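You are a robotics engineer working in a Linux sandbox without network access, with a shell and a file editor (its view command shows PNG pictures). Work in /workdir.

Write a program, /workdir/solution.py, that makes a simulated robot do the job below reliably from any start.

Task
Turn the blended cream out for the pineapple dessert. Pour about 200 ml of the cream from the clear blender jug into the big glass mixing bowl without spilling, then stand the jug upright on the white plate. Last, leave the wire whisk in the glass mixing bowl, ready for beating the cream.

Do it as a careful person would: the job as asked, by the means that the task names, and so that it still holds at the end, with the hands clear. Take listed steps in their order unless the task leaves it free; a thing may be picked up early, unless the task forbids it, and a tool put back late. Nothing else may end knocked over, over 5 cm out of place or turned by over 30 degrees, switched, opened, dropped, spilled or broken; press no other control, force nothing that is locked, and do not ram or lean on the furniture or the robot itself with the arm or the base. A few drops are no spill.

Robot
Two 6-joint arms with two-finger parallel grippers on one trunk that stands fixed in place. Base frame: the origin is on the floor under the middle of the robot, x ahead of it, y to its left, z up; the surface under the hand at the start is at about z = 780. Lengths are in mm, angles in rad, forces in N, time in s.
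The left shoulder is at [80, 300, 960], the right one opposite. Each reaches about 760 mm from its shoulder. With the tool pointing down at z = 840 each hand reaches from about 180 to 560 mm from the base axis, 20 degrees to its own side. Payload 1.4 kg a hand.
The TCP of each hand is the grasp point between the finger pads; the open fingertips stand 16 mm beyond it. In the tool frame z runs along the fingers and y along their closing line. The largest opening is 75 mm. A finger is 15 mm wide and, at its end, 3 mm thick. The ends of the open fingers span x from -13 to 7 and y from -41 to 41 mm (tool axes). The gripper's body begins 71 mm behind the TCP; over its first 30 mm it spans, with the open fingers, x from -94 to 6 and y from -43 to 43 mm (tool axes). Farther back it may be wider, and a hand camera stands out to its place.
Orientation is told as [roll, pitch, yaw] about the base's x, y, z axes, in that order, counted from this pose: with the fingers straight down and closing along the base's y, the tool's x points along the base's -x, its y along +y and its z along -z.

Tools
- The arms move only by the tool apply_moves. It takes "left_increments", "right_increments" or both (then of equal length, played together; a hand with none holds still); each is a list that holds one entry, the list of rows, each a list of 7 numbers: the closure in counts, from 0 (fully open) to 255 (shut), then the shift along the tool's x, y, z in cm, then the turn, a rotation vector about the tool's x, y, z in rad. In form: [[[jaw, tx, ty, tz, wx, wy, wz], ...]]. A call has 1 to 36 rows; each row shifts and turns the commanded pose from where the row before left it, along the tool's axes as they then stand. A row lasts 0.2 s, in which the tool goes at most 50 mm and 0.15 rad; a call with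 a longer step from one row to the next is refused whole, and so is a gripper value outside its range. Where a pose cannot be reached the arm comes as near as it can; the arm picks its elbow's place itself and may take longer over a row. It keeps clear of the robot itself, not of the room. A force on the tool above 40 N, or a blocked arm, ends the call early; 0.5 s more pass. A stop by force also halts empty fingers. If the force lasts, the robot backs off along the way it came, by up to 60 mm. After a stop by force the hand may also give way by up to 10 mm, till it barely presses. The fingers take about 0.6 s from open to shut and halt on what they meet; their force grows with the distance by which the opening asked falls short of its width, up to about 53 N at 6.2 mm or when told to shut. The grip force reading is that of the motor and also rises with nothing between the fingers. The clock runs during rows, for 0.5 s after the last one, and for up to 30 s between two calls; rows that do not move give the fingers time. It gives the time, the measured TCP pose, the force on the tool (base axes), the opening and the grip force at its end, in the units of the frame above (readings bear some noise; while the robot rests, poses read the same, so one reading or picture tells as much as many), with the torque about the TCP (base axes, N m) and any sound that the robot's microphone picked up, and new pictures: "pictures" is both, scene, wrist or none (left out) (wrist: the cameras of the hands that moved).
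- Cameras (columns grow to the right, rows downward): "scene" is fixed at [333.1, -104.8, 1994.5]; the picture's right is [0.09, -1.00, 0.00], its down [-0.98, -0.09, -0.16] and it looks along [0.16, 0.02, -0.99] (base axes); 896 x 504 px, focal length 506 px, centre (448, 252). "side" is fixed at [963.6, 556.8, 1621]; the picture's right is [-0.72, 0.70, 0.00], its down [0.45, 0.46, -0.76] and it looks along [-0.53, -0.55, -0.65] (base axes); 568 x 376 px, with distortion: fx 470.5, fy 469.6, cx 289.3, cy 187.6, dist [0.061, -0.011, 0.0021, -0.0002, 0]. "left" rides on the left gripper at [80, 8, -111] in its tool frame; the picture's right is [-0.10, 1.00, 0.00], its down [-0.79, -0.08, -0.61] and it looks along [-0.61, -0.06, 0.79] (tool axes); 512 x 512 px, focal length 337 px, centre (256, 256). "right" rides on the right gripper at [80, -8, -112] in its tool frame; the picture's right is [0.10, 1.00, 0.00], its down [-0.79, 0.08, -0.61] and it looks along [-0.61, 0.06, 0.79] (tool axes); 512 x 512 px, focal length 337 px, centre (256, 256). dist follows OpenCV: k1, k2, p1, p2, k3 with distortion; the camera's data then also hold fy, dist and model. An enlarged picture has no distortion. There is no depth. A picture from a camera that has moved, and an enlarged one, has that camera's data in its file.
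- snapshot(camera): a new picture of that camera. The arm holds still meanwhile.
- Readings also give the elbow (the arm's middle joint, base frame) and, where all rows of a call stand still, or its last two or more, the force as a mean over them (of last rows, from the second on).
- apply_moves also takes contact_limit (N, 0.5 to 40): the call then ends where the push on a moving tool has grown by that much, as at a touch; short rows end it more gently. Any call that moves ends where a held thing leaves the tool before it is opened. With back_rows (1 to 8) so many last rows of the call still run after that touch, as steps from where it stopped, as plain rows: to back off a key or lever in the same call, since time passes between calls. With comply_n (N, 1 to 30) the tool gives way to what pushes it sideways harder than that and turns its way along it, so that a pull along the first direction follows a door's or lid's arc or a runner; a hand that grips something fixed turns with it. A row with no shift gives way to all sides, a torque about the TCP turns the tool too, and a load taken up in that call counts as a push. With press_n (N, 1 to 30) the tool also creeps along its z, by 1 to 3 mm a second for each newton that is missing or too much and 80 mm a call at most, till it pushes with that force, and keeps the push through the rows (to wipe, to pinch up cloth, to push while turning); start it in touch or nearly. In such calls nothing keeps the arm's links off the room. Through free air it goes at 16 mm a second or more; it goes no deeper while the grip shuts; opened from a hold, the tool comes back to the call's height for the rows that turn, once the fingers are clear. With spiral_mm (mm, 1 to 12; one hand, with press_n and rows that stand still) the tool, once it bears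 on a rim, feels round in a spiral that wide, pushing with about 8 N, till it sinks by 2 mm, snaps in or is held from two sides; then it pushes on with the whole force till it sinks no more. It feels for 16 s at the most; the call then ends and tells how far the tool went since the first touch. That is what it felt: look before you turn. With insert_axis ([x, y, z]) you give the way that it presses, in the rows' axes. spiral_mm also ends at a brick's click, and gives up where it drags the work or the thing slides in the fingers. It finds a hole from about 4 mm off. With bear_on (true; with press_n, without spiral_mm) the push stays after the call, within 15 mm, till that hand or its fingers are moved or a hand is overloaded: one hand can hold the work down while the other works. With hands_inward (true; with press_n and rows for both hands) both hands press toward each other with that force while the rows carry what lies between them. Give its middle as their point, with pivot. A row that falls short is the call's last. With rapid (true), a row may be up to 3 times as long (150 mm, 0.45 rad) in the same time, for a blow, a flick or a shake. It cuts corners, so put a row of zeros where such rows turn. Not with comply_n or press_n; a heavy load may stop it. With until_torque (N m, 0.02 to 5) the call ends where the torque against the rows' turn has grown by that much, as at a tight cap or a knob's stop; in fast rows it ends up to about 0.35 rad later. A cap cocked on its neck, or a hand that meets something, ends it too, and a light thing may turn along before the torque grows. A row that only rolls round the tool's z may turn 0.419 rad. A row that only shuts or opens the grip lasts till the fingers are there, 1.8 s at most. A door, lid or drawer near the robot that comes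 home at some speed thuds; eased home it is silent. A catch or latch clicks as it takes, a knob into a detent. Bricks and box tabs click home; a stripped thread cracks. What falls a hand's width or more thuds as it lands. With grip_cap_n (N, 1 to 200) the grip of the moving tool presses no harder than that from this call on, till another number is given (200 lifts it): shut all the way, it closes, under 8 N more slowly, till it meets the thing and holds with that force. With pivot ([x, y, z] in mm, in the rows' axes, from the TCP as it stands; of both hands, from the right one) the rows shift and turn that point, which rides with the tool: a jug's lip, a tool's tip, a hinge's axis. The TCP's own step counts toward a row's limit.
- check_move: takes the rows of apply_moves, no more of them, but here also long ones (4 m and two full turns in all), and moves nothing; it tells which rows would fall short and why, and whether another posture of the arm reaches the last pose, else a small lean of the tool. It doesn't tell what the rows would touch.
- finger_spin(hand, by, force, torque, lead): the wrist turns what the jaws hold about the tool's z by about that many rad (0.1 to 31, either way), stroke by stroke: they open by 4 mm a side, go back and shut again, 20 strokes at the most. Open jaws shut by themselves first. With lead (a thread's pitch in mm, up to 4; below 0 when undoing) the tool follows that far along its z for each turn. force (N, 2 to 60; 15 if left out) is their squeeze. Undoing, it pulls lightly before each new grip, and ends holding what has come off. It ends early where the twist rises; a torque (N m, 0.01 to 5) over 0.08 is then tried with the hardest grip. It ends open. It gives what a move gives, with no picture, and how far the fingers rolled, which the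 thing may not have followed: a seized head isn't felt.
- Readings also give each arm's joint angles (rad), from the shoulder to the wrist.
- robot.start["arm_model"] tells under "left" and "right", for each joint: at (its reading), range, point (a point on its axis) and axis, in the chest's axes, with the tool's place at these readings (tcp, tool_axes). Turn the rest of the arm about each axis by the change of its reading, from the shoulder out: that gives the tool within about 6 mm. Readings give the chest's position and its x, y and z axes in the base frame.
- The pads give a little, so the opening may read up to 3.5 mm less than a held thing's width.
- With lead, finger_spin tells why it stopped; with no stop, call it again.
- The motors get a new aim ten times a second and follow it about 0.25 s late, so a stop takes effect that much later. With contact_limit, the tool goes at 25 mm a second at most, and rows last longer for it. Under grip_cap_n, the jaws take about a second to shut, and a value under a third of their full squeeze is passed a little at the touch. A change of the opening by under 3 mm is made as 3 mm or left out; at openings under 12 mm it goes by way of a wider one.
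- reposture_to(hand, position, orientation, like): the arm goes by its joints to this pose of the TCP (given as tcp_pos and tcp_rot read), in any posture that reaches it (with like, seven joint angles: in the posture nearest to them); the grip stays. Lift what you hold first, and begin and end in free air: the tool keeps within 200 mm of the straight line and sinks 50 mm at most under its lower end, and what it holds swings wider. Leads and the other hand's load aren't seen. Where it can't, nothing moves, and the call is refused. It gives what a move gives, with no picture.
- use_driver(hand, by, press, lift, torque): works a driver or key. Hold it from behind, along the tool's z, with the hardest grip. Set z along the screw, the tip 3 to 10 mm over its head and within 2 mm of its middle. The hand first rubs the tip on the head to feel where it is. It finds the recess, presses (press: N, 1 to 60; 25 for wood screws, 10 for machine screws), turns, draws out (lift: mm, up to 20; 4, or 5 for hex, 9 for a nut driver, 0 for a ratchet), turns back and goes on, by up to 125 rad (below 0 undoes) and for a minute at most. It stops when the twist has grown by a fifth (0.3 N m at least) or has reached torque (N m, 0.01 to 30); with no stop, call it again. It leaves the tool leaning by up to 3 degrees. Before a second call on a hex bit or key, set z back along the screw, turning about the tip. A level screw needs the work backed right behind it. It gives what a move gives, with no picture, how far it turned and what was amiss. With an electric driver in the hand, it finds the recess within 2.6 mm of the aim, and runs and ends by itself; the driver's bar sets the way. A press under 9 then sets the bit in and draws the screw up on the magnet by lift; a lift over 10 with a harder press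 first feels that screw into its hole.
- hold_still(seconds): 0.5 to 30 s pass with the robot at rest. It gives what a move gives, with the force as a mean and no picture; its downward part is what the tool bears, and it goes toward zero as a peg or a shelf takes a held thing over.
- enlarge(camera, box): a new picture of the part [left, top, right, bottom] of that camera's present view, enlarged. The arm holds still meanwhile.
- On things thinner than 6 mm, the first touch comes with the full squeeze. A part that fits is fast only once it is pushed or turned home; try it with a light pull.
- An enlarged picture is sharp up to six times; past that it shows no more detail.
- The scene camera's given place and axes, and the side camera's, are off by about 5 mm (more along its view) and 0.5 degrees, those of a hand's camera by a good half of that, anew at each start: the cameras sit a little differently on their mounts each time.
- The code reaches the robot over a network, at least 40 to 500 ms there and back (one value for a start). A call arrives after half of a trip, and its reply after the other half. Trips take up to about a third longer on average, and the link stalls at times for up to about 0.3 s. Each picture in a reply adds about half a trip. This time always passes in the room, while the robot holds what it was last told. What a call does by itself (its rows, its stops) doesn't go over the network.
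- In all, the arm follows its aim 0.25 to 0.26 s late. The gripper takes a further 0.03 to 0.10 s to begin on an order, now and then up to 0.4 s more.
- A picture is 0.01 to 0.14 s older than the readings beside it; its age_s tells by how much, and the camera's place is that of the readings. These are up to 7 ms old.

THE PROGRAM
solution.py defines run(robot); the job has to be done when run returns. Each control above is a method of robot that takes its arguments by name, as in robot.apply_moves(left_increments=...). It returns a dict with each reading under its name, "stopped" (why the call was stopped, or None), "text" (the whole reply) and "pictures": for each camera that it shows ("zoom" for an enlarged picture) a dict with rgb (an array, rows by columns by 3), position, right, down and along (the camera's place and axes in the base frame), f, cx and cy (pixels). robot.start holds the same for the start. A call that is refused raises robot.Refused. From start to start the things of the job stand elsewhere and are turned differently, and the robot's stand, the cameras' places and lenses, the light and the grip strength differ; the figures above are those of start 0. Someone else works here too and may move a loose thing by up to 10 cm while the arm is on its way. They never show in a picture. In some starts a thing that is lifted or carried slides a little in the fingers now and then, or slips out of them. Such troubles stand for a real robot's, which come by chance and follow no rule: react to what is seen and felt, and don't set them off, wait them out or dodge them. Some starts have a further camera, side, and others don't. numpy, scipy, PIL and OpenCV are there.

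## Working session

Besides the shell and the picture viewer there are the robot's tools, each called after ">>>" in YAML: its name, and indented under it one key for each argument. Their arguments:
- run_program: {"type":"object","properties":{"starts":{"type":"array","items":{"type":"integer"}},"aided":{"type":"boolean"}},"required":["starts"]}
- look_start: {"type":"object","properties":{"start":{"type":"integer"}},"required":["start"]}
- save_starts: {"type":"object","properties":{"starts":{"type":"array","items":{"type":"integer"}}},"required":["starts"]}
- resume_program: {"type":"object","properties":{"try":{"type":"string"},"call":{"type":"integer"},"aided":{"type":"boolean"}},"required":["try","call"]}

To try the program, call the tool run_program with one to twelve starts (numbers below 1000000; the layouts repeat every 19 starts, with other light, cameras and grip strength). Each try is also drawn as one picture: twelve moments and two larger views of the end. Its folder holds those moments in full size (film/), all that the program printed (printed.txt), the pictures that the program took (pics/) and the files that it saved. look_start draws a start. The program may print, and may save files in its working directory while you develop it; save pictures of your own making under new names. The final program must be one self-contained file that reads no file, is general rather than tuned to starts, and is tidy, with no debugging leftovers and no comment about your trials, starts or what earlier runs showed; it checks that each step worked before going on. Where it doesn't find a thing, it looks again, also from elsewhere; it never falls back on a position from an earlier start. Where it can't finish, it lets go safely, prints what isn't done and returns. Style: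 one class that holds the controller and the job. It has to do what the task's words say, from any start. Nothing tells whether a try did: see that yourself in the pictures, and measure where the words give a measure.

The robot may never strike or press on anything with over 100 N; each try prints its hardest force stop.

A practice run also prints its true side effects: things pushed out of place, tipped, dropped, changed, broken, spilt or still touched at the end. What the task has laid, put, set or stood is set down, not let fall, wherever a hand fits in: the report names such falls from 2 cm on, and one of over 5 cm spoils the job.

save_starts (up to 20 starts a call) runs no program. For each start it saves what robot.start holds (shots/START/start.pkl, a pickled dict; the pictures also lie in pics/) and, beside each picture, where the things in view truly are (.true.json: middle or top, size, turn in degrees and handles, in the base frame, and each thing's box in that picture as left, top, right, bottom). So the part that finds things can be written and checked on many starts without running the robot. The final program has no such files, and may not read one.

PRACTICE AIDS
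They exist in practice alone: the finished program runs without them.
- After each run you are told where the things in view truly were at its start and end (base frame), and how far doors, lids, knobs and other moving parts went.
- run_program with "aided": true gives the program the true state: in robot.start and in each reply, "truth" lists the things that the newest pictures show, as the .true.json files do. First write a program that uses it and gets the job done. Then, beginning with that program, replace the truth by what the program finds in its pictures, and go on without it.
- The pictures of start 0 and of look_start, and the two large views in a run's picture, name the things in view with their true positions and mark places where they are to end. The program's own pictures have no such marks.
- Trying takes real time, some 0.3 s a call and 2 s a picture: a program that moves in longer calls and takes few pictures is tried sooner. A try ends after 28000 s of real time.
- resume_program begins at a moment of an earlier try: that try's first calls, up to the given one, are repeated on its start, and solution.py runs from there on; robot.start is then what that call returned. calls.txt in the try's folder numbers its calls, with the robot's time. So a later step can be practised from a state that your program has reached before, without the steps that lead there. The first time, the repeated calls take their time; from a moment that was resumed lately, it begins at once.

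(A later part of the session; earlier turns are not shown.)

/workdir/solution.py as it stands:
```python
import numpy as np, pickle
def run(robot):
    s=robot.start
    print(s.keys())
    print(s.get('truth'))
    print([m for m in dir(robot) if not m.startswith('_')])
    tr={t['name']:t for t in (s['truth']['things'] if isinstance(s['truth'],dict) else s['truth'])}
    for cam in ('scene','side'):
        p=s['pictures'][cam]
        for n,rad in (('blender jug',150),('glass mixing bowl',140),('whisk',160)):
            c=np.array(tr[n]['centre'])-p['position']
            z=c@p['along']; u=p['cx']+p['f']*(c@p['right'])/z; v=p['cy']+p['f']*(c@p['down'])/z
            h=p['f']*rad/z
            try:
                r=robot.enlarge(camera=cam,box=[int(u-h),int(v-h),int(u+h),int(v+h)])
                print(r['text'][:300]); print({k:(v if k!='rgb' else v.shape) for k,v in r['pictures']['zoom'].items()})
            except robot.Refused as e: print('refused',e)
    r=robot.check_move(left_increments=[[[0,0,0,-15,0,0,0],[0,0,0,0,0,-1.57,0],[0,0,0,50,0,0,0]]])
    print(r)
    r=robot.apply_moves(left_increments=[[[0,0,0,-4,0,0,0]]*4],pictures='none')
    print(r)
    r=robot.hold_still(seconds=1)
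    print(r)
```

View /tmp/a.png

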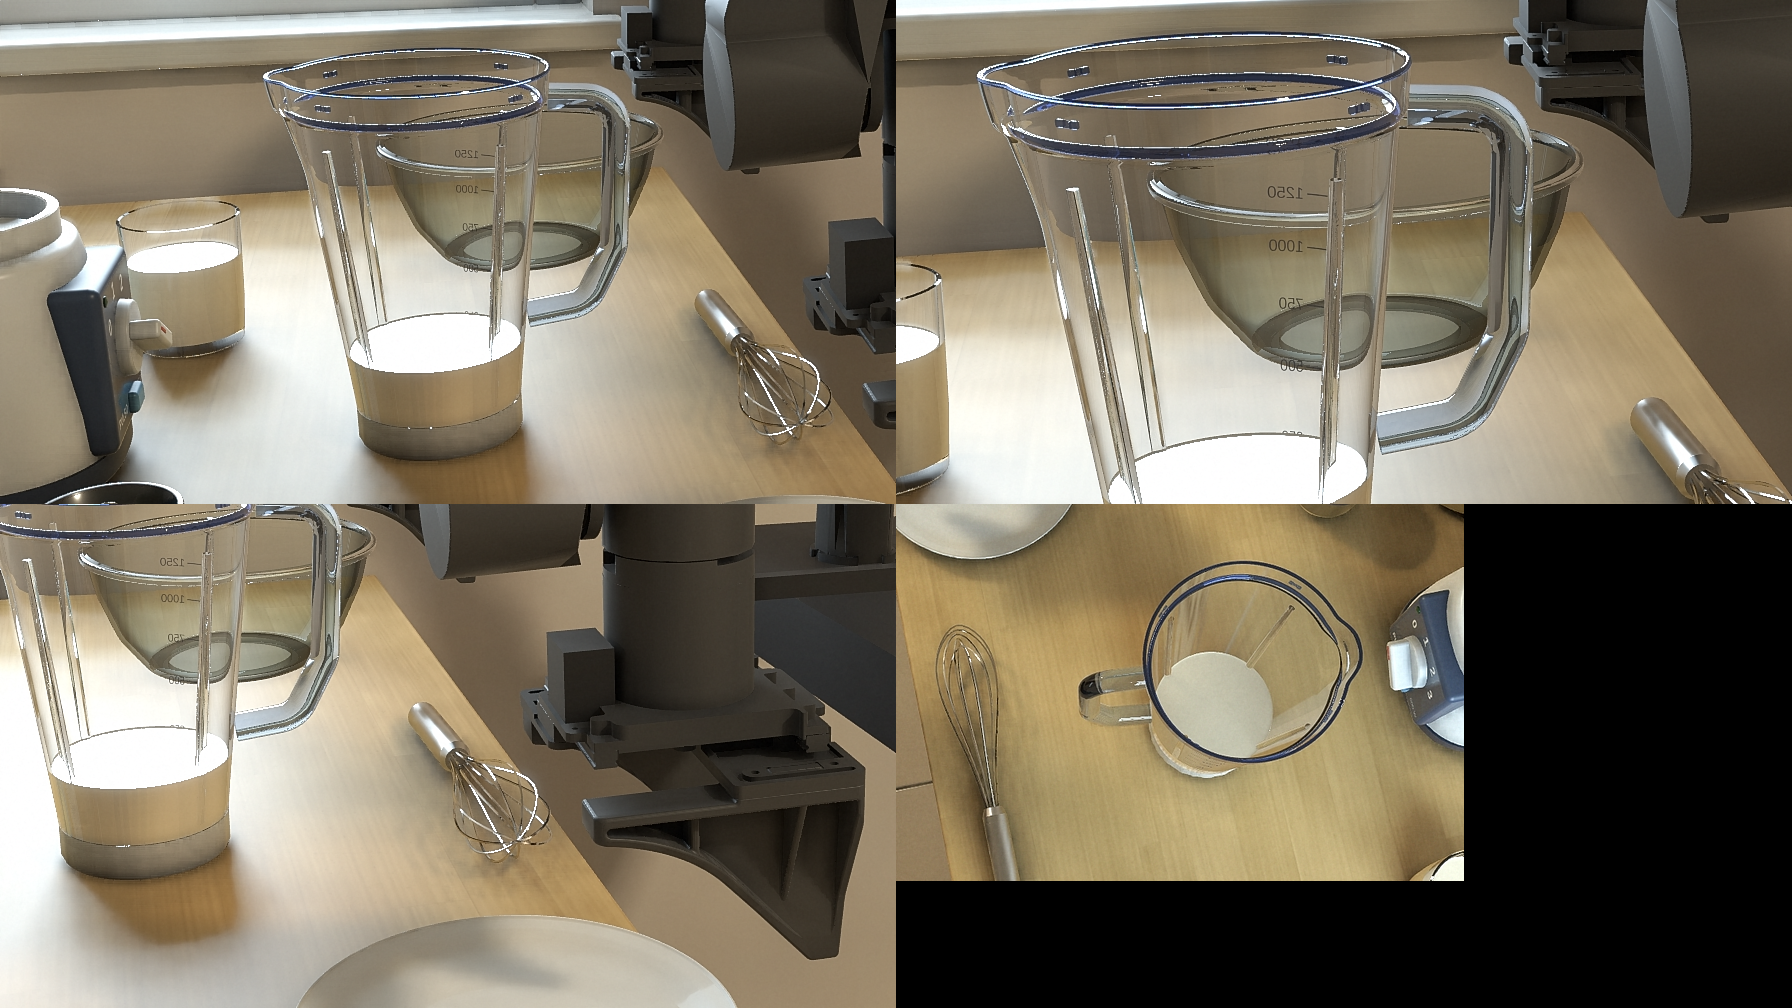

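```bash
mkdir -p /workdir/dev && cd /workdir/dev && cat > util.py <<'EOF'
import json, pickle, numpy as np, cv2
from PIL import Image
def load(path):
    c=json.load(open(path+'.json'))
    for k in ('position','right','down','along','dist'):
        if k in c: c[k]=np.array(c[k],float)
    c['rgb']=np.array(Image.open(path+'.png').convert('RGB'))
    return c
def proj(c,P):
    d=np.asarray(P,float)-c['position']
    z=d@c['along']; x=d@c['right']/z; y=d@c['down']/z
    if 'dist' in c and c['dist'] is not None:
        k1,k2,p1,p2,k3=c['dist']; r2=x*x+y*y; g=1+k1*r2+k2*r2*r2+k3*r2**3
        x,y=x*g+2*p1*x*y+p2*(r2+2*x*x), y*g+p1*(r2+2*y*y)+2*p2*x*y
    return np.stack([c['cx']+c['f']*x-.5,c['cy']+c.get('fy',c['f'])*y-.5],-1)
def rectify(c,o,ex,ey,xr,yr,s=4,grid=10):
    xs=np.arange(xr[0],xr[1],1/s); ys=np.arange(yr[1],yr[0],-1/s)
    P=np.asarray(o)+xs[None,:,None]*np.asarray(ex)+ys[:,None,None]*np.asarray(ey)
    uv=proj(c,P).astype(np.float32)
    im=cv2.remap(c['rgb'],uv[...,0],uv[...,1],cv2.INTER_CUBIC)
    if grid:
        ov=im.copy()
        for x in range(int(np.ceil(xr[0]/grid))*grid,xr[1],grid):
            u=int((x-xr[0])*s); cv2.line(ov,(u,0),(u,im.shape[0]),(255,0,0) if x%50==0 else (0,255,255),1)
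        for y in range(int(np.ceil(yr[0]/grid))*grid,yr[1],grid):
            v=int((yr[1]-y)*s); cv2.line(ov,(0,v),(im.shape[1],v),(255,0,0) if y%50==0 else (0,255,255),1)
        im=cv2.addWeighted(im,.75,ov,.25,0)
        for x in range(int(np.ceil(xr[0]/50))*50,xr[1],50): cv2.putText(im,str(x),(int((x-xr[0])*s),12),0,.45,(255,0,0),1)
        for y in range(int(np.ceil(yr[0]/50))*50,yr[1],50): cv2.putText(im,str(y),(0,int((yr[1]-y)*s)),0,.45,(255,0,0),1)
    return im
def save(im,p='/tmp/a.png'): Image.fromarray(np.ascontiguousarray(im)).save(p)
def truth(i):
    out={}
    for cam in ('side','scene'):
        try: out.update({t['name']:t for t in json.load(open(f'/workdir/shots/{i%19}/pics/000_{cam}.true.json'))['things']})
        except FileNotFoundError: pass
    return out
def sheet(ims,cols,w=None,p='/tmp/a.png'):
    ims=[np.array(Image.open(i).convert('RGB')) if isinstance(i,str) else i for i in ims]
    if w: ims=[cv2.resize(i,(w,int(round(i.shape[0]*w/i.shape[1]))),interpolation=cv2.INTER_AREA) for i in ims]
    H=max(i.shape[0] for i in ims); W=max(i.shape[1] for i in ims); rows=-(-len(ims)//cols)
    out=np.zeros((H*rows,W*cols,3),np.uint8)
    for k,i in enumerate(ims): out[k//cols*H:k//cols*H+i.shape[0],k%cols*W:k%cols*W+i.shape[1]]=i
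    save(out,p)
EOF
python3 -c "
from util import *
c=load('../runs/002_start1/pics/001_zoom')
y=np.radians(-5); e=np.array([np.cos(y),np.sin(y),0])
save(rectify(c,np.array([624,-42,780])+16*e,e,[0,0,1],(-140,110),(-30,250),s=4))
"
```

```text
(no output)
```

View /tmp/a.png

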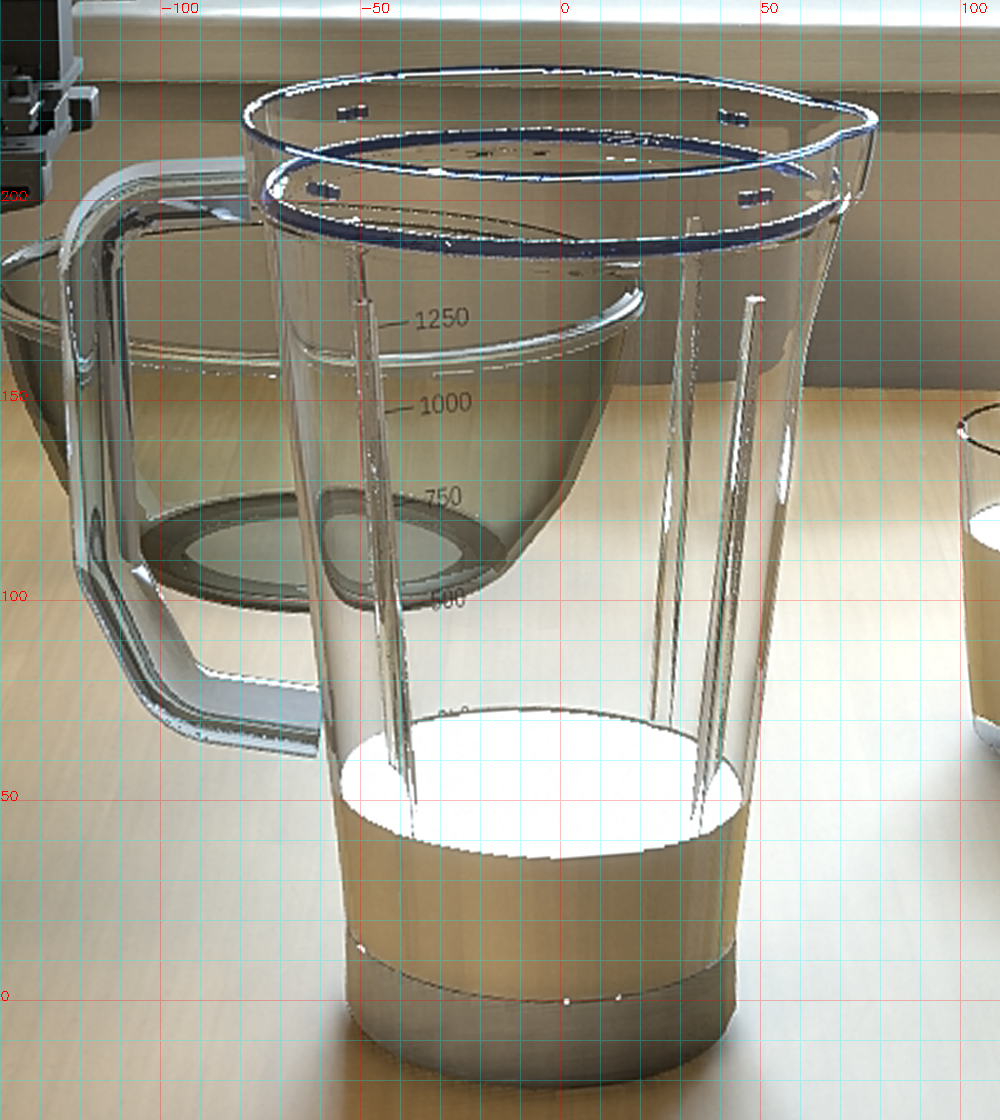

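>>> save_starts:
  starts: [19,20,21,22,23,24,25,26,27,28,29,30,31,32,33,34,35,36,37,38]

```text
shots/19: start.pkl, pics/000_scene.true.json, pics/000_right.true.json, pics/000_left.true.json, pics/000_side.true.json
shots/20: start.pkl, pics/000_scene.true.json, pics/000_right.true.json, pics/000_left.true.json, pics/000_side.true.json
shots/21: start.pkl, pics/000_scene.true.json, pics/000_right.true.json, pics/000_left.true.json, pics/000_side.true.json
shots/22: start.pkl, pics/000_scene.true.json, pics/000_right.true.json, pics/000_left.true.json, pics/000_side.true.json
shots/23: start.pkl, pics/000_scene.true.json, pics/000_right.true.json, pics/000_left.true.json, pics/000_side.true.json
shots/24: start.pkl, pics/000_scene.true.json, pics/000_right.true.json, pics/000_left.true.json, pics/000_side.true.json
shots/25: start.pkl, pics/000_scene.true.json, pics/000_right.true.json, pics/000_left.true.json, pics/000_side.true.json
shots/26: start.pkl, pics/000_scene.true.json, pics/000_right.true.json, pics/000_left.true.json, pics/000_side.true.json
shots/27: start.pkl, pics/000_scene.true.json, pics/000_right.true.json, pics/000_left.true.json, pics/000_side.true.json
shots/28: start.pkl, pics/000_scene.true.json, pics/000_right.true.json, pics/000_left.true.json, pics/000_side.true.json
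shots/29: start.pkl, pics/000_scene.true.json, pics/000_right.true.json, pics/000_left.true.json, pics/000_side.true.json
shots/30: start.pkl, pics/000_scene.true.json, pics/000_right.true.json, pics/000_left.true.json, pics/000_side.true.json
shots/31: start.pkl, pics/000_scene.true.json, pics/000_right.true.json, pics/000_left.true.json, pics/000_side.true.json
shots/32: start.pkl, pics/000_scene.true.json, pics/000_right.true.json, pics/000_left.true.json, pics/000_side.true.json
shots/33: start.pkl, pics/000_scene.true.json, pics/000_right.true.json, pics/000_left.true.json, pics/000_side.true.json
shots/34: start.pkl, pics/000_scene.true.json, pics/000_right.true.json, pics/000_left.true.json, pics/000_side.true.json
shots/35: start.pkl, pics/000_scene.true.json, pics/000_right.true.json, pics/000_left.true.json, pics/000_side.true.json
shots/36: start.pkl, pics/000_scene.true.json, pics/000_right.true.json, pics/000_left.true.json, pics/000_side.true.json
shots/37: start.pkl, pics/000_scene.true.json, pics/000_right.true.json, pics/000_left.true.json, pics/000_side.true.json
shots/38: start.pkl, pics/000_scene.true.json, pics/000_right.true.json, pics/000_left.true.json, pics/000_side.true.json
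```

```bash
cd /workdir; python3 -c "
import pickle,json,numpy as np
for i in range(19,39):
    s=pickle.load(open(f'shots/{i}/start.pkl','rb'))
    t=json.load(open(f'shots/{i}/pics/000_scene.true.json'))
    j=[th for th in t['things'] if th['name']=='blender jug']
    print(i,i%19,s['pictures']['scene']['position'],s['pictures']['scene']['f'],s['pictures']['side']['position'],s['pictures']['side']['f'],[(a['centre'],a['yaw']) for a in j], [th['name'][:6] for th in t['things'] if th['name'] in('blender jug','glass mixing bowl','side plate','whisk')])
"
cat > dev/kin.py <<'EOF'
import numpy as np
from scipy.spatial.transform import Rotation as Rot
R0=np.diag([-1.,1.,-1.])
UP=np.array([0,0,1.])
def rv(v): return Rot.from_rotvec(v).as_matrix()
def lg(R): return Rot.from_matrix(R).as_rotvec()
def from_rpy(r): return Rot.from_euler('xyz',r).as_matrix()@R0
def to_rpy(R): return Rot.from_matrix(R@R0).as_euler('xyz')
def tool(yaw,pitch,roll=0.):
    """yaw: heading of the fingers, pitch: 0 level .. pi/2 down, roll about tool z"""
    return rv([0,0,yaw])@rv([0,pitch-np.pi/2,0])@R0@rv([0,0,roll])
LO=np.array([-2.583,-1.536,.035,-1.536,-1.536,-2.059]); HI=np.array([2.583,2.059,3.054,1.536,1.536,2.059])
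L1,L2,BEND,L3,TZ,TX=264.,252.2,.2402,74.,166.3,44.
def ik(side,p,R):
    """p (...,3), R (...,3,3) -> q (...,6), margin (rad), points"""
    base=np.array([60.,300.*side,960.])
    x,z=R[...,:,0],R[...,:,2]
    W=p-TZ*z-TX*x-base
    q1=np.arctan2(W[...,1],W[...,0])
    e=np.stack([np.cos(q1),np.sin(q1),0*q1],-1); n=np.stack([-np.sin(q1),np.cos(q1),0*q1],-1)
    q5=np.arcsin(np.clip((z*n).sum(-1),-1,1))
    phi=np.arctan2((z*e).sum(-1),z[...,2])
    phi=np.where(phi<-np.pi/2,phi+2*np.pi,phi)
    a5=np.cos(phi)[...,None]*e-np.sin(phi)[...,None]*UP
    q6=np.arctan2((np.cross(a5,x)*z).sum(-1),(a5*x).sum(-1))
    r=np.hypot(W[...,0],W[...,1])-20-L3*np.sin(phi); h=W[...,2]-L3*np.cos(phi)
    D=np.hypot(r,h)
    c=(D*D-L1*L1-L2*L2)/(2*L1*L2)
    b=np.arccos(np.clip(c,-1,1))
    q2=np.arctan2(r,h)-np.arctan2(L2*np.sin(b),L1+L2*np.cos(b))
    q3=b+BEND; q4=phi-q2-q3
    q=np.stack([q1,q2,q3,q4,q5,q6],-1)
    m=np.minimum(np.minimum(q-LO,HI-q).min(-1),(L1+L2-D)/100)
    return q,m
if __name__=='__main__':
    import pickle
    for i in (0,16,17):
        s=pickle.load(open(f'/workdir/shots/{i}/start.pkl','rb'))
        for h,sd in(('left',1),('right',-1)):
            print(np.round(ik(sd,np.array(s[h+'_tcp_pos']),from_rpy(s[h+'_tcp_rot']))[0],3),s[h+'_joint angles'])
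    print(np.round(tool(0,0),2),np.round(tool(0,np.pi/2),2))
EOF
python3 dev/kin.py
```

```text
19 0 [ 784.7  887.2 1212.7] 630.4 [ 439.  -415.2 1920.8] 330.9 [([615.0, -49.0, 891.0], -38.0)] ['blende', 'glass ', 'side p', 'whisk']
20 1 [ 801.9  740.6 1309.9] 570.8 [ 325.   -18.7 1942. ] 468.8 [([624.0, -42.0, 891.0], -5.0)] ['blende', 'glass ', 'side p', 'whisk']
21 2 [ 782.2  733.  1339.8] 541.0 [ 245.1  171.5 1826.6] 373.8 [([688.0, -39.0, 891.0], 9.0)] ['blende', 'glass ', 'side p', 'whisk']
22 3 [-177.8 1060.1 1418.1] 692.4 [ 692.   245.9 1902.1] 393.6 [([618.0, -21.0, 891.0], -1.0)] ['blende', 'glass ', 'side p', 'whisk']
23 4 [ 874.9  730.  1340.3] 594.6 [ 150.  -357.8 1909.9] 466.6 [([624.0, -20.0, 891.0], 76.0)] ['blende', 'glass ', 'side p', 'whisk']
24 5 [ 321.5  -21.4 1955.5] 645.4 [ 602.   522.4 2213.6] 494.5 [([638.0, 4.0, 891.0], -79.0)] ['blende', 'glass ', 'side p', 'whisk']
25 6 [ 826.   745.2 1339. ] 579.1 [ 620.4 -324.4 1924.3] 282.6 [([590.0, -31.0, 891.0], -66.0)] ['blende', 'glass ', 'side p', 'whisk']
26 7 [ 860.8  803.3 1194.2] 589.1 [ 476.2 -299.5 1879.2] 383.1 [([649.0, 1.0, 891.0], -175.0)] ['blende', 'glass ', 'side p', 'whisk']
27 8 [ 970.4  838.4 1216.3] 654.8 [ 466.8  179.8 1916.2] 365.6 [([671.0, 76.0, 891.0], -19.0)] ['blende', 'glass ', 'side p', 'whisk']
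28 9 [ 550.6  916.5 1185.1] 572.0 [ 425.5 -113.6 1964.4] 439.0 [([676.0, -22.0, 891.0], 100.0)] ['blende', 'glass ', 'side p', 'whisk']
29 10 [-103.  1180.5 1406.7] 692.4 [ 517.7  451.6 1854.2] 351.8 [([609.0, 102.0, 891.0], -100.0)] ['blende', 'glass ', 'side p', 'whisk']
30 11 [ 761.7  900.2 1297.9] 569.8 [ 276.8  369.3 1839.4] 318.3 [([680.0, 70.0, 891.0], 175.0)] ['blende', 'glass ', 'side p', 'whisk']
31 12 [ 826.5  789.5 1365.8] 539.3 [ 331.  -336.1 1910.4] 433.7 [([644.0, 4.0, 891.0], -48.0)] ['blende', 'glass ', 'side p', 'whisk']
32 13 [ 193.9 -167.2 1851.3] 677.2 [ 556.1  355.4 2182.6] 498.2 [([654.0, 23.0, 891.0], 95.0)] ['blende', 'glass ', 'side p', 'whisk']
33 14 [ 980.9  793.  1239.6] 640.5 [ 341.   158.9 1887.4] 407.2 [([751.0, 30.0, 891.0], 95.0)] ['blende', 'glass ', 'side p', 'whisk']
34 15 [ 845.8  860.3 1271.8] 614.3 [ 521.1  281.7 2324.4] 475.8 [([562.0, -2.0, 891.0], 112.0)] ['blende', 'glass ', 'side p', 'whisk']
35 16 [  43.1  790.2 1268.8] 604.3 [   4.7  -97.7 2176.8] 498.2 [([650.0, 50.0, 891.0], -90.0)] ['blende', 'glass ', 'side p', 'whisk']
36 17 [1043.  757. 1170.] 692.4 [ 271.  -222.7 1973.7] 498.2 [([659.0, 84.0, 891.0], -88.0)] ['blende', 'glass ', 'side p', 'whisk']
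37 18 [ 817.1  884.9 1233.6] 614.3 [ 572.8  277.2 2268.8] 498.2 [([619.0, 36.0, 891.0], -22.0)] ['blende', 'glass ', 'side p', 'whisk']
38 0 [ 920.2  821.3 1216.3] 667.5 [ 358.4  330.9 1936.5] 302.6 [([615.0, -49.0, 891.0], -38.0)] ['blende', 'glass ', 'side p', 'whisk']
[-0.006  0.466  1.628  1.048  0.007  0.005] [0.005, 0.466, 0.0, 1.627, 1.047, 1.578, -0.005]
[ 0.002  0.467  1.63   1.041  0.01  -0.003] [0.002, 0.468, 0.0, 1.628, 1.044, 1.56, -0.003]
[ 0.008  0.467  1.621  1.072 -0.009  0.006] [-0.007, 0.466, 0.0, 1.621, 1.07, 1.562, -0.005]
[ 0.005  0.469  1.626  1.047  0.007 -0.005] [0.005, 0.468, 0.0, 1.628, 1.045, 1.564, -0.005]
[ 0.007  0.464  1.631  1.042 -0.012  0.005] [-0.007, 0.464, 0.0, 1.63, 1.042, 1.559, -0.005]
[ 0.005  0.47   1.629  1.057  0.006 -0.006] [0.005, 0.469, 0.0, 1.63, 1.056, 1.566, -0.005]
[[-0.  0.  1.]
 [ 0.  1.  0.]
 [-1.  0. -0.]] [[-1.  0.  0.]
 [ 0.  1.  0.]
 [ 0.  0. -1.]]
```

```bash
cd /workdir/dev && cat > base.py <<'EOF'
SIDE={'left':1,'right':-1}
class Ctl:
    def __init__(s,robot):
        s.robot=robot; s.last=robot.start
        s.cmd={h:s.pose(h) for h in SIDE}; s.jaw={h:0 for h in SIDE}
    def pose(s,h): return np.array(s.last[h+'_tcp_pos']),from_rpy(s.last[h+'_tcp_rot'])
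    def tr(s):
        return {t['name']:t for t in s.last.get('truth',[])}
    def rep(s,h,tag=''):
        p,R=s.pose(h); cp,cR=s.cmd[h]; L=s.last
        print(f"{tag} t={L['time']} p={p} dp={np.round(p-cp,1)} dR={np.round(np.degrees(lg(R@cR.T)),1)} F={L.get(h+'_mean force',L[h+'_contact_force'])} T={L[h+'_torque']} gap={L[h+'_finger_gap']} g={L[h+'_grasp_force']} stop={L['stopped']}", {k:v for k,v in L.items() if k not in ('text','pictures','truth','time','stopped','arm_model') and not k.startswith(('left_','right_','chest')) and 'joints allow' not in k})
    def path(s,h,poses,jaw=None,**kw):
        if jaw is not None: s.jaw[h]=jaw
        for k in range(0,len(poses),36):
            rows=[]; p,R=s.cmd[h]
            for p2,R2 in poses[k:k+36]:
                rows.append([s.jaw[h],*map(float,R.T@(p2-p)/10),*map(float,lg(R.T@R2))]); p,R=p2,R2
            s.last=s.robot.apply_moves(**{h+'_increments':[rows]},**{'pictures':'none',**kw}); s.cmd[h]=(p,R)
            if s.last['stopped']:
                print('STOP',s.last['stopped']); s.cmd[h]=s.pose(h); return False
        return True
    def move(s,h,p,R=None,step=25,turn=.1,jaw=None,about=None,**kw):
        p0,Ra=s.cmd[h]; p=np.array(p,float); R=Ra if R is None else R
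        w=lg(Ra.T@R); n=int(max(1,np.ceil(1.5*np.linalg.norm(p-p0)/step),np.ceil(1.5*np.linalg.norm(w)/turn)))
        a=np.zeros(3) if about is None else np.array(about,float)
        poses=[]
        for t in np.arange(1,n+1)/n:
            t=t*t*(3-2*t); Rt=Ra@rv(w*t); poses.append(((1-t)*(p0+Ra@a)+t*(p+R@a)-Rt@a,Rt))
        return s.path(h,poses,jaw,**kw)
    def grip(s,h,jaw,n=5,**kw): return s.path(h,[s.cmd[h]]*n,jaw,**kw)
    def goto(s,h,p,R):
        s.last=s.robot.reposture_to(hand=h,position=[float(v) for v in p],orientation=[float(v) for v in to_rpy(R)]); s.cmd[h]=(np.array(p,float),R)
    def snap(s,c):
        r=s.robot.snapshot(camera=c); return r
    def zoom(s,cam,P,rad):
        p=s.robot.start['pictures'][cam]
        c=np.array(P)-p['position']
        z=c@p['along']; u=p['cx']+p['f']*(c@p['right'])/z; v=p['cy']+p['f']*(c@p['down'])/z
        h=p['f']*rad/z; H,W=p['rgb'].shape[:2]
        return s.robot.enlarge(camera=cam,box=[int(max(0,u-h)),int(max(0,v-h)),int(min(W,u+h)),int(min(H,v+h))])
    def jug(s,r):
        for t in r.get('truth',[]):
            if t['name']=='blender jug': print('   JUG',t['centre'],t['yaw'],t['tilt'],t['foot_top_z'],t['handles'],{k:v for k,v in t.items() if k not in('name','centre','yaw','tilt','foot_top_z','handles','size')})
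EOF
cat > mk.sh <<'EOF'
#!/bin/bash
cd /workdir/dev; (sed '/^if __name__/,$d' kin.py; cat base.py $1) > ../solution.py
EOF
chmod +x mk.sh
cat > e1.py <<'EOF'
def run(robot):
    c=Ctl(robot); T=c.tr(); j=T['blender jug']; h='left'
    y=np.radians(j['yaw']); e=np.array([np.cos(y),np.sin(y),0]); ax=np.array([*j['centre'][:2],780])+14*e
    R=tool(y,np.radians(10)); g=ax-112*e+160*UP
    c.move(h,[400,250,1000]); c.rep(h,'up')
    c.goto(h,g-80*e+20*UP,R); c.rep(h,'pre'); c.snap(h)
    c.move(h,g-40*e,R); c.rep(h,'pre2'); c.snap(h)
    c.move(h,g,R,step=10); c.rep(h,'at'); c.snap(h); c.zoom('scene',g+50*e,150)
    c.grip(h,255,8); c.rep(h,'grip'); c.snap(h); c.jug(c.zoom('scene',g+50*e,150))
    c.last=robot.hold_still(seconds=1); c.rep(h,'still')
    for k in range(4):
        c.move(h,c.cmd[h][0]+12*UP,step=5); c.rep(h,'lift'); c.jug(c.snap('side'))
    c.last=robot.hold_still(seconds=2); c.rep(h,'still'); c.snap(h); c.jug(c.zoom('scene',g+50*e,170))
    for k in range(3):
        c.grip(h,255,3); c.rep(h,'zero')
    c.last=robot.hold_still(seconds=20); c.rep(h,'still'); c.snap(h); c.jug(c.zoom('scene',g+50*e,170))
EOF
./mk.sh e1.py
```

```text
(no output)
```

>>> run_program:
  starts: [1]
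  aided: true

```text
start 1: the program ran to its end; ended at 46 s after 29 calls; force stops 0; side effects: jug is still touched; picture: runs/004_start1/film.png
truly, at the start (base frame, mm): blender jug middle [624.0, -42.0, 891.0], turned -5.0 degrees; glass mixing bowl middle [563.0, -398.0, 830.0], turned -176.0 degrees; side plate middle [494.0, 236.0, 790.0], turned -89.0 degrees; whisk middle [446.0, -65.0, 807.0], turned 89.0 degrees; filler cap middle [765.0, 450.0, 801.0], turned -70.0 degrees; blender lid middle [765.0, 450.0, 792.0], turned -70.0 degrees; drinking glass middle [808.0, -240.0, 826.0], turned -90.0 degrees; teaspoon middle [792.0, 174.0, 834.0], turned -75.0 degrees; small black cup middle [798.0, 145.0, 808.0], turned -90.0 degrees
truly, at the end (base frame, mm): blender jug middle [618.0, -42.0, 897.0], turned -9.0 degrees; glass mixing bowl middle [563.0, -398.0, 830.0], turned -176.0 degrees; side plate middle [494.0, 236.0, 790.0], turned -89.0 degrees; whisk middle [446.0, -65.0, 807.0], turned 89.0 degrees; blender speed dial middle [807.0, -41.0, 857.0], turned to 0.0 degrees (shut 0.0, open 135.0); pulse button middle [813.0, -46.0, 818.0], slid to -0.0 (shut 0.0, open 3.0); small black cup middle [798.0, 145.0, 808.0], turned -90.0 degrees; teaspoon middle [792.0, 174.0, 834.0], turned -75.0 degrees; drinking glass middle [808.0, -240.0, 826.0], turned -90.0 degrees; blender base middle [895.0, -41.0, 857.0], turned -90.0 degrees
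truly, parts that move: blender speed dial turns from 0 (shut) to 135 (open) degrees: 0 at the start, 0 to 0 on the way, 0 at the end; pulse button slides from 0 (shut) to 3 (open) mm: -0 at the start, -0 to -0 on the way, -0 at the end
=0.0 stop=None {}
pre2 t=5.1 p=[483.4 -30.2 941.1] dp=[-3.1 -0.2  1.1] dR=[0.2 0.2 0.1] F=[-5.3, 4.4, 1.4] T=[0.04, 0.01, 0.04] gap=74.9 g=0.1 stop=None {}
at t=7.3 p=[524.  -33.1 944.8] dp=[-2.4  0.4  4.8] dR=[-0.6 -0.5  0.1] F=[-4.2, 2.2, 0.5] T=[-0.14, -0.07, 0.03] gap=74.9 g=0.1 stop=None {}
grip t=10.2 p=[524.1 -37.6 945.7] dp=[-2.3 -4.1  5.7] dR=[-2.  -0.6 -0.4] F=[-3.29, 2.69, 1.0] T=[-0.26, 0.22, -0.05] gap=16.8 g=53.2 stop=None {}
   JUG [624.0, -46.0, 893.0] -9.0 3 [777.0, 1008.0] [[533.0, -34.0, 936.0]] {}
still t=12.1 p=[524.2 -37.6 945.7] dp=[-2.2 -4.1  5.7] dR=[-2.  -0.6 -0.4] F=[-3.4, 2.53, 0.86] T=[-0.28, 0.22, -0.03] gap=16.8 g=52.9 stop=None {}
lift t=13.5 p=[525.5 -38.3 947.9] dp=[-0.9 -4.8 -4.1] dR=[-1.7 -0.2 -0.5] F=[-0.2, -1.2, -1.8] T=[-0.35, -0.06, 0.01] gap=16.8 g=52.7 stop=None {}
   JUG [625.0, -47.0, 893.0] -9.0 3 [778.0, 1008.0] [[534.0, -35.0, 937.0]] {}
lift t=15.0 p=[525.6 -37.7 950.6] dp=[ -0.8  -4.2 -13.4] dR=[-1.5  0.7 -0.5] F=[0.6, -1.0, -4.7] T=[-0.39, -0.22, 0.05] gap=16.8 g=53.1 stop=None {}
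   JUG [624.0, -46.0, 894.0] -9.0 4 [777.0, 1010.0] [[535.0, -34.0, 940.0]] {}
lift t=16.6 p=[523.6 -36.6 954.5] dp=[ -2.8  -3.1 -21.5] dR=[-0.4  1.9 -0.7] F=[1.7, -0.3, -5.5] T=[-0.4, -0.1, -0.06] gap=16.8 g=53.0 stop=None {}
   JUG [621.0, -44.0, 895.0] -9.0 5 [775.0, 1015.0] [[532.0, -33.0, 943.0]] {}
lift t=18.2 p=[521.9 -35.4 957.7] dp=[ -4.5  -1.9 -30.3] dR=[ 0.7  2.9 -0.9] F=[0.9, -0.4, -5.3] T=[-0.35, 0.02, -0.04] gap=16.8 g=53.1 stop=None {}
   JUG [618.0, -42.0, 896.0] -9.0 6 [773.0, 1020.0] [[531.0, -32.0, 946.0]] {}
still t=20.9 p=[521.8 -35.4 957.8] dp=[ -4.6  -1.9 -30.2] dR=[ 0.7  2.9 -0.9] F=[1.04, -0.6, -5.67] T=[-0.34, -0.07, 0.01] gap=16.8 g=53.1 stop=None {}
   JUG [618.0, -42.0, 896.0] -9.0 6 [773.0, 1020.0] [[531.0, -32.0, 946.0]] {}
zero t=22.5 p=[521.8 -35.4 957.8] dp=[ -4.6  -1.9 -30.2] dR=[ 0.7  2.9 -0.9] F=[1.02, -0.88, -5.58] T=[-0.35, -0.04, -0.01] gap=16.8 g=52.8 stop=None {}
zero t=23.7 p=[521.8 -35.4 957.9] dp=[ -4.6  -1.9 -30.1] dR=[ 0.7  3.  -0.9] F=[1.16, -0.78, -5.55] T=[-0.39, -0.06, -0.02] gap=16.8 g=52.6 stop=None {}
zero t=24.9 p=[521.8 -35.4 957.9] dp=[ -4.6  -1.9 -30.1] dR=[ 0.7  3.  -0.9] F=[1.29, -0.74, -5.63] T=[-0.36, -0.07, 0.04] gap=16.8 g=53.2 stop=None {}
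still t=45.5 p=[521.8 -35.3 958.3] dp=[ -4.6  -1.8 -29.7] dR=[ 0.8  3.1 -0.9] F=[1.35, -1.08, -5.4] T=[-0.36, -0.04, 0.01] gap=16.8 g=53.4 stop=None {}
   JUG [618.0, -42.0, 897.0] -9.0 7 [773.0, 1021.0] [[530.0, -32.0, 947.0]] {}
```

```bash
cd /workdir/dev; ls ../runs/004_start1/pics | grep png | tr '\n' ' '; head -3 ../runs/004_start1/printed.txt; python3 -c "
from util import *
import glob
d='../runs/004_start1/pics/'
L=sorted(glob.glob(d+'*left.png'))[1:]; Z=sorted(glob.glob(d+'*zoom.png'))
a=[np.array(Image.open(f)) for f in L[:4]]+[np.array(Image.open(L[-1]))]+[np.array(Image.open(f))[:,190:702] for f in (Z[0],Z[1],Z[-1])]
sheet(a,4,w=448)
"
```

```text
000_left.png 000_right.png 000_scene.png 000_side.png 003_left.png 006_left.png 008_left.png 009_zoom.png 012_left.png 013_zoom.png 016_side.png 018_side.png 021_side.png 023_side.png 025_left.png 026_zoom.png 033_left.png 034_zoom.png up t=2.2 p=[ 399.1  251.1 1001.5] dp=[-0.9  1.1  1.5] dR=[-0.2 -0.5 -0.1] F=[-10.1, 2.5, -4.9] T=[0.0, -0.04, -0.03] gap=74.9 g=0.0 stop=None {}
pre t=3.8 p=[448.1 -27.7 955.9] dp=[ 1.4 -1.2 -4.1] dR=[ 0.7  0.4 -0.2] F=[3.4, -4.5, -1.2] T=[0.04, 0.05, -0.05] gap=74.9 g=0.0 stop=None {}
pre2 t=5.1 p=[483.4 -30.2 941.1] dp=[-3.1 -0.2  1.1] dR=[0.2 0.2 0.1] F=[-5.3, 4.4, 1.4] T=[0.04, 0.01, 0.04] gap=74.9 g=0.1 stop=None {}
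```

View /tmp/a.png

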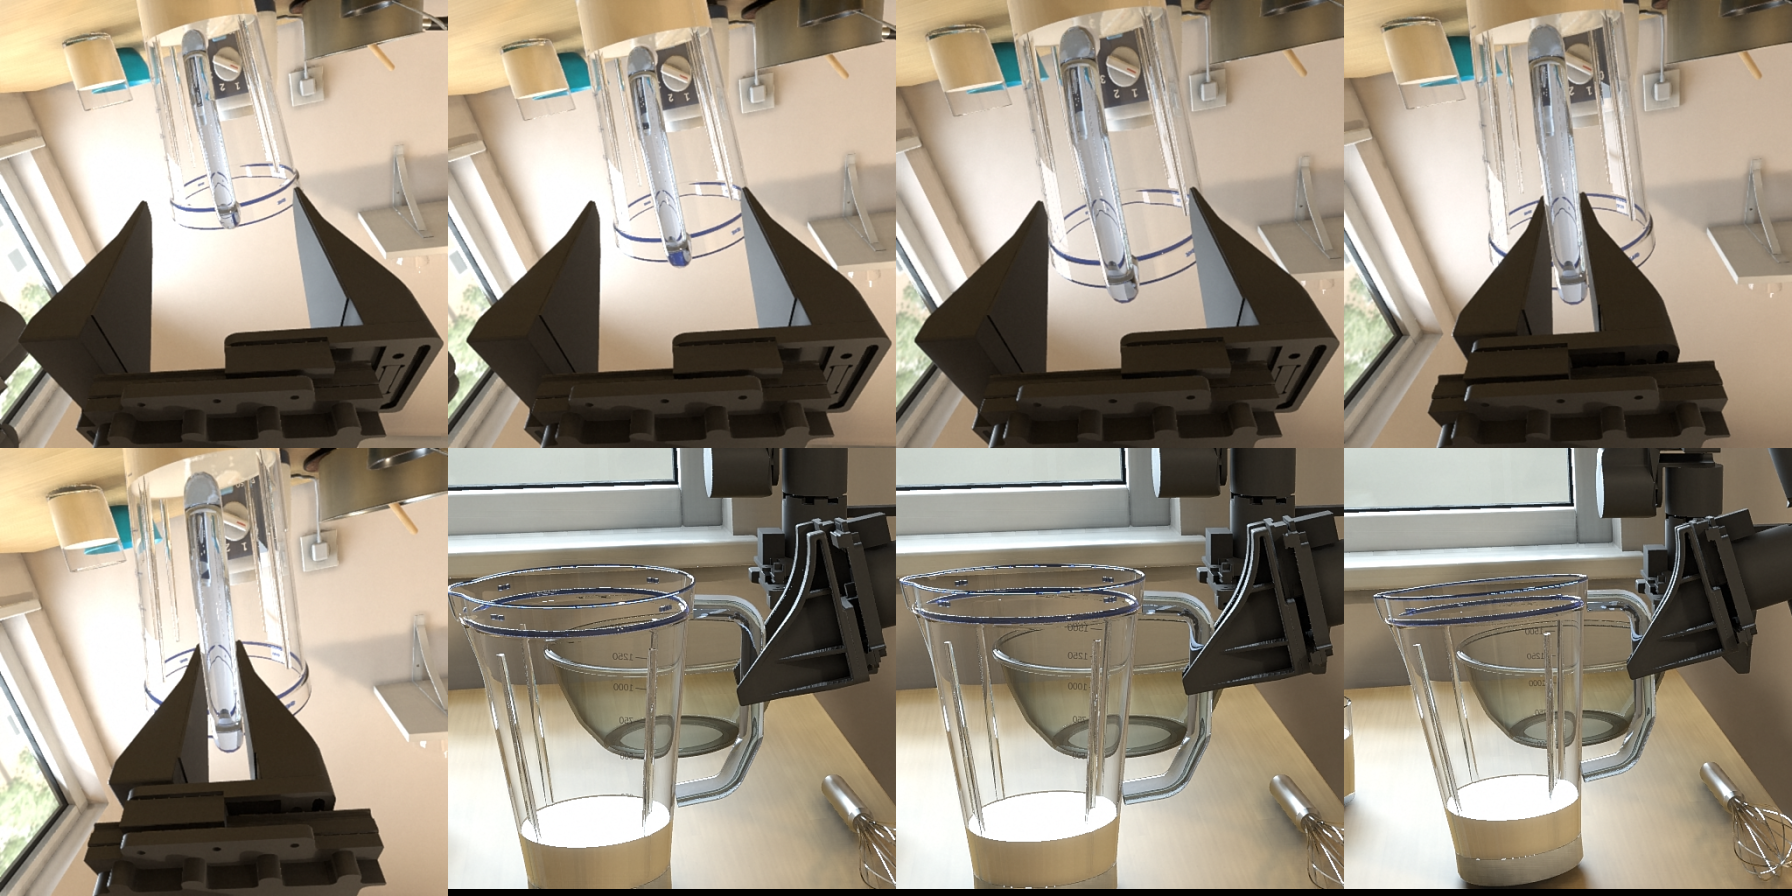

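```bash
cd /workdir/dev && cat >> base.py <<'EOF'
    def servo(s,h,p,R,n=3,gain=1.,about=None,**kw):
        """move so that the measured pose becomes p,R, keeping the present sag as an offset"""
        for k in range(n):
            mp,mR=s.pose(h); cp,cR=s.cmd[h]
            dp=np.array(p)-mp; w=lg(R@mR.T)
            if k and np.linalg.norm(dp)<3 and np.linalg.norm(w)<.012: break
            g=1 if k==0 else gain
            if not s.move(h,cp+g*dp,rv(g*w)@cR,about=about,**kw): return False
        return True
import builtins
_log=open('log.txt','w')
def print(*a,**k): builtins.print(*a,file=_log,flush=True)
EOF
cat > e2.py <<'EOF'
def run(robot):
    c=Ctl(robot); T=c.tr(); j=T['blender jug']; h='right'; bowl=np.array(T['glass mixing bowl']['centre'])
    y=np.radians(j['yaw']); e=np.array([np.cos(y),np.sin(y),0]); ax=np.array([*j['centre'][:2],780])+12*e
    R=tool(y,np.radians(15)); g=ax-96*e+172*UP
    c.move(h,[380,-250,1000]); c.rep(h,'up')
    c.goto(h,g-90*e+20*UP,R); c.rep(h,'pre')
    c.servo(h,g-50*e,R); c.rep(h,'pre2'); c.snap(h)
    c.servo(h,g,R,step=10); c.rep(h,'at'); c.snap(h); c.zoom('scene',g+50*e,150)
    c.grip(h,255,8); c.rep(h,'grip'); c.snap(h); c.jug(c.zoom('scene',g+50*e,150))
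    for k in range(4):
        c.servo(h,g+20*(k+1)*UP,R,n=1,step=8); c.rep(h,'lift'); c.jug(c.snap('side'))
    c.servo(h,g+140*UP,R,step=10); c.rep(h,'lift'); c.snap(h); c.jug(c.zoom('scene',g+50*e+100*UP,200))
    lip=R.T@(ax+221*UP+75*np.cross(e,UP)-g)
    tgt=np.array([bowl[0],bowl[1]+25,0])
    for a,z in ((0,1130),(30,1060),(50,1000),(60,970),(65,950),(68,940),(71,930),(73,925),(75,920),(77,920),(79,920),(81,920),(60,970),(0,1130)):
        Ra=rv(e*np.radians(a))@R; p=tgt+z*UP-Ra@lip
        c.servo(h,p,Ra,about=lip,step=15,turn=.06); c.rep(h,f'tilt{a}')
        if a>=60:
            c.last=robot.hold_still(seconds=2); c.rep(h,'  still')
        r=c.zoom('scene',bowl+np.array([0,60,100]),200); c.jug(r); c.zoom('side',bowl,150); c.snap(h)
    print(r['truth'])
EOF
./mk.sh e2.py
```

```text
(no output)
```

>>> run_program:
  starts: [3]
  aided: true

```text
start 3: the program ran to its end; ended at 125 s after 106 calls; force stops 0; side effects: jug is still touched; picture: runs/005_start3/film.png
truly, at the start (base frame, mm): blender jug middle [618.0, -21.0, 891.0], turned -1.0 degrees; glass mixing bowl middle [627.0, -265.0, 830.0], turned -2.0 degrees; side plate middle [533.0, 309.0, 790.0], turned -178.0 degrees; whisk middle [441.0, -139.0, 807.0], turned -98.0 degrees; filler cap middle [765.0, 450.0, 801.0], turned -70.0 degrees; blender lid middle [765.0, 450.0, 792.0], turned -70.0 degrees; drinking glass middle [808.0, -240.0, 826.0], turned -90.0 degrees; teaspoon middle [792.0, 174.0, 834.0], turned -75.0 degrees; small black cup middle [798.0, 145.0, 808.0], turned -90.0 degrees
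truly, at the end (base frame, mm): blender jug middle [550.0, -163.0, 925.0], turned 7.0 degrees; glass mixing bowl middle [650.0, -302.0, 830.0], turned -5.0 degrees; side plate middle [533.0, 309.0, 790.0], turned -178.0 degrees; whisk middle [441.0, -139.0, 807.0], turned -98.0 degrees; blender speed dial middle [807.0, -41.0, 857.0], turned to 0.0 degrees (shut 0.0, open 135.0); drinking glass middle [808.0, -240.0, 826.0], turned -90.0 degrees; pulse button middle [813.0, -46.0, 818.0], slid to -0.0 (shut 0.0, open 3.0); filler cap middle [765.0, 450.0, 801.0], turned -70.0 degrees; blender lid middle [765.0, 450.0, 792.0], turned -70.0 degrees; blender base middle [895.0, -41.0, 857.0], turned -90.0 degrees; teaspoon middle [792.0, 174.0, 834.0], turned -75.0 degrees; small black cup middle [798.0, 145.0, 808.0], turned -90.0 degrees
truly, parts that move: blender speed dial turns from 0 (shut) to 135 (open) degrees: 0 at the start, 0 to 0 on the way, 0 at the end; pulse button slides from 0 (shut) to 3 (open) mm: -0 at the start, -0 to -0 on the way, -0 at the end
```

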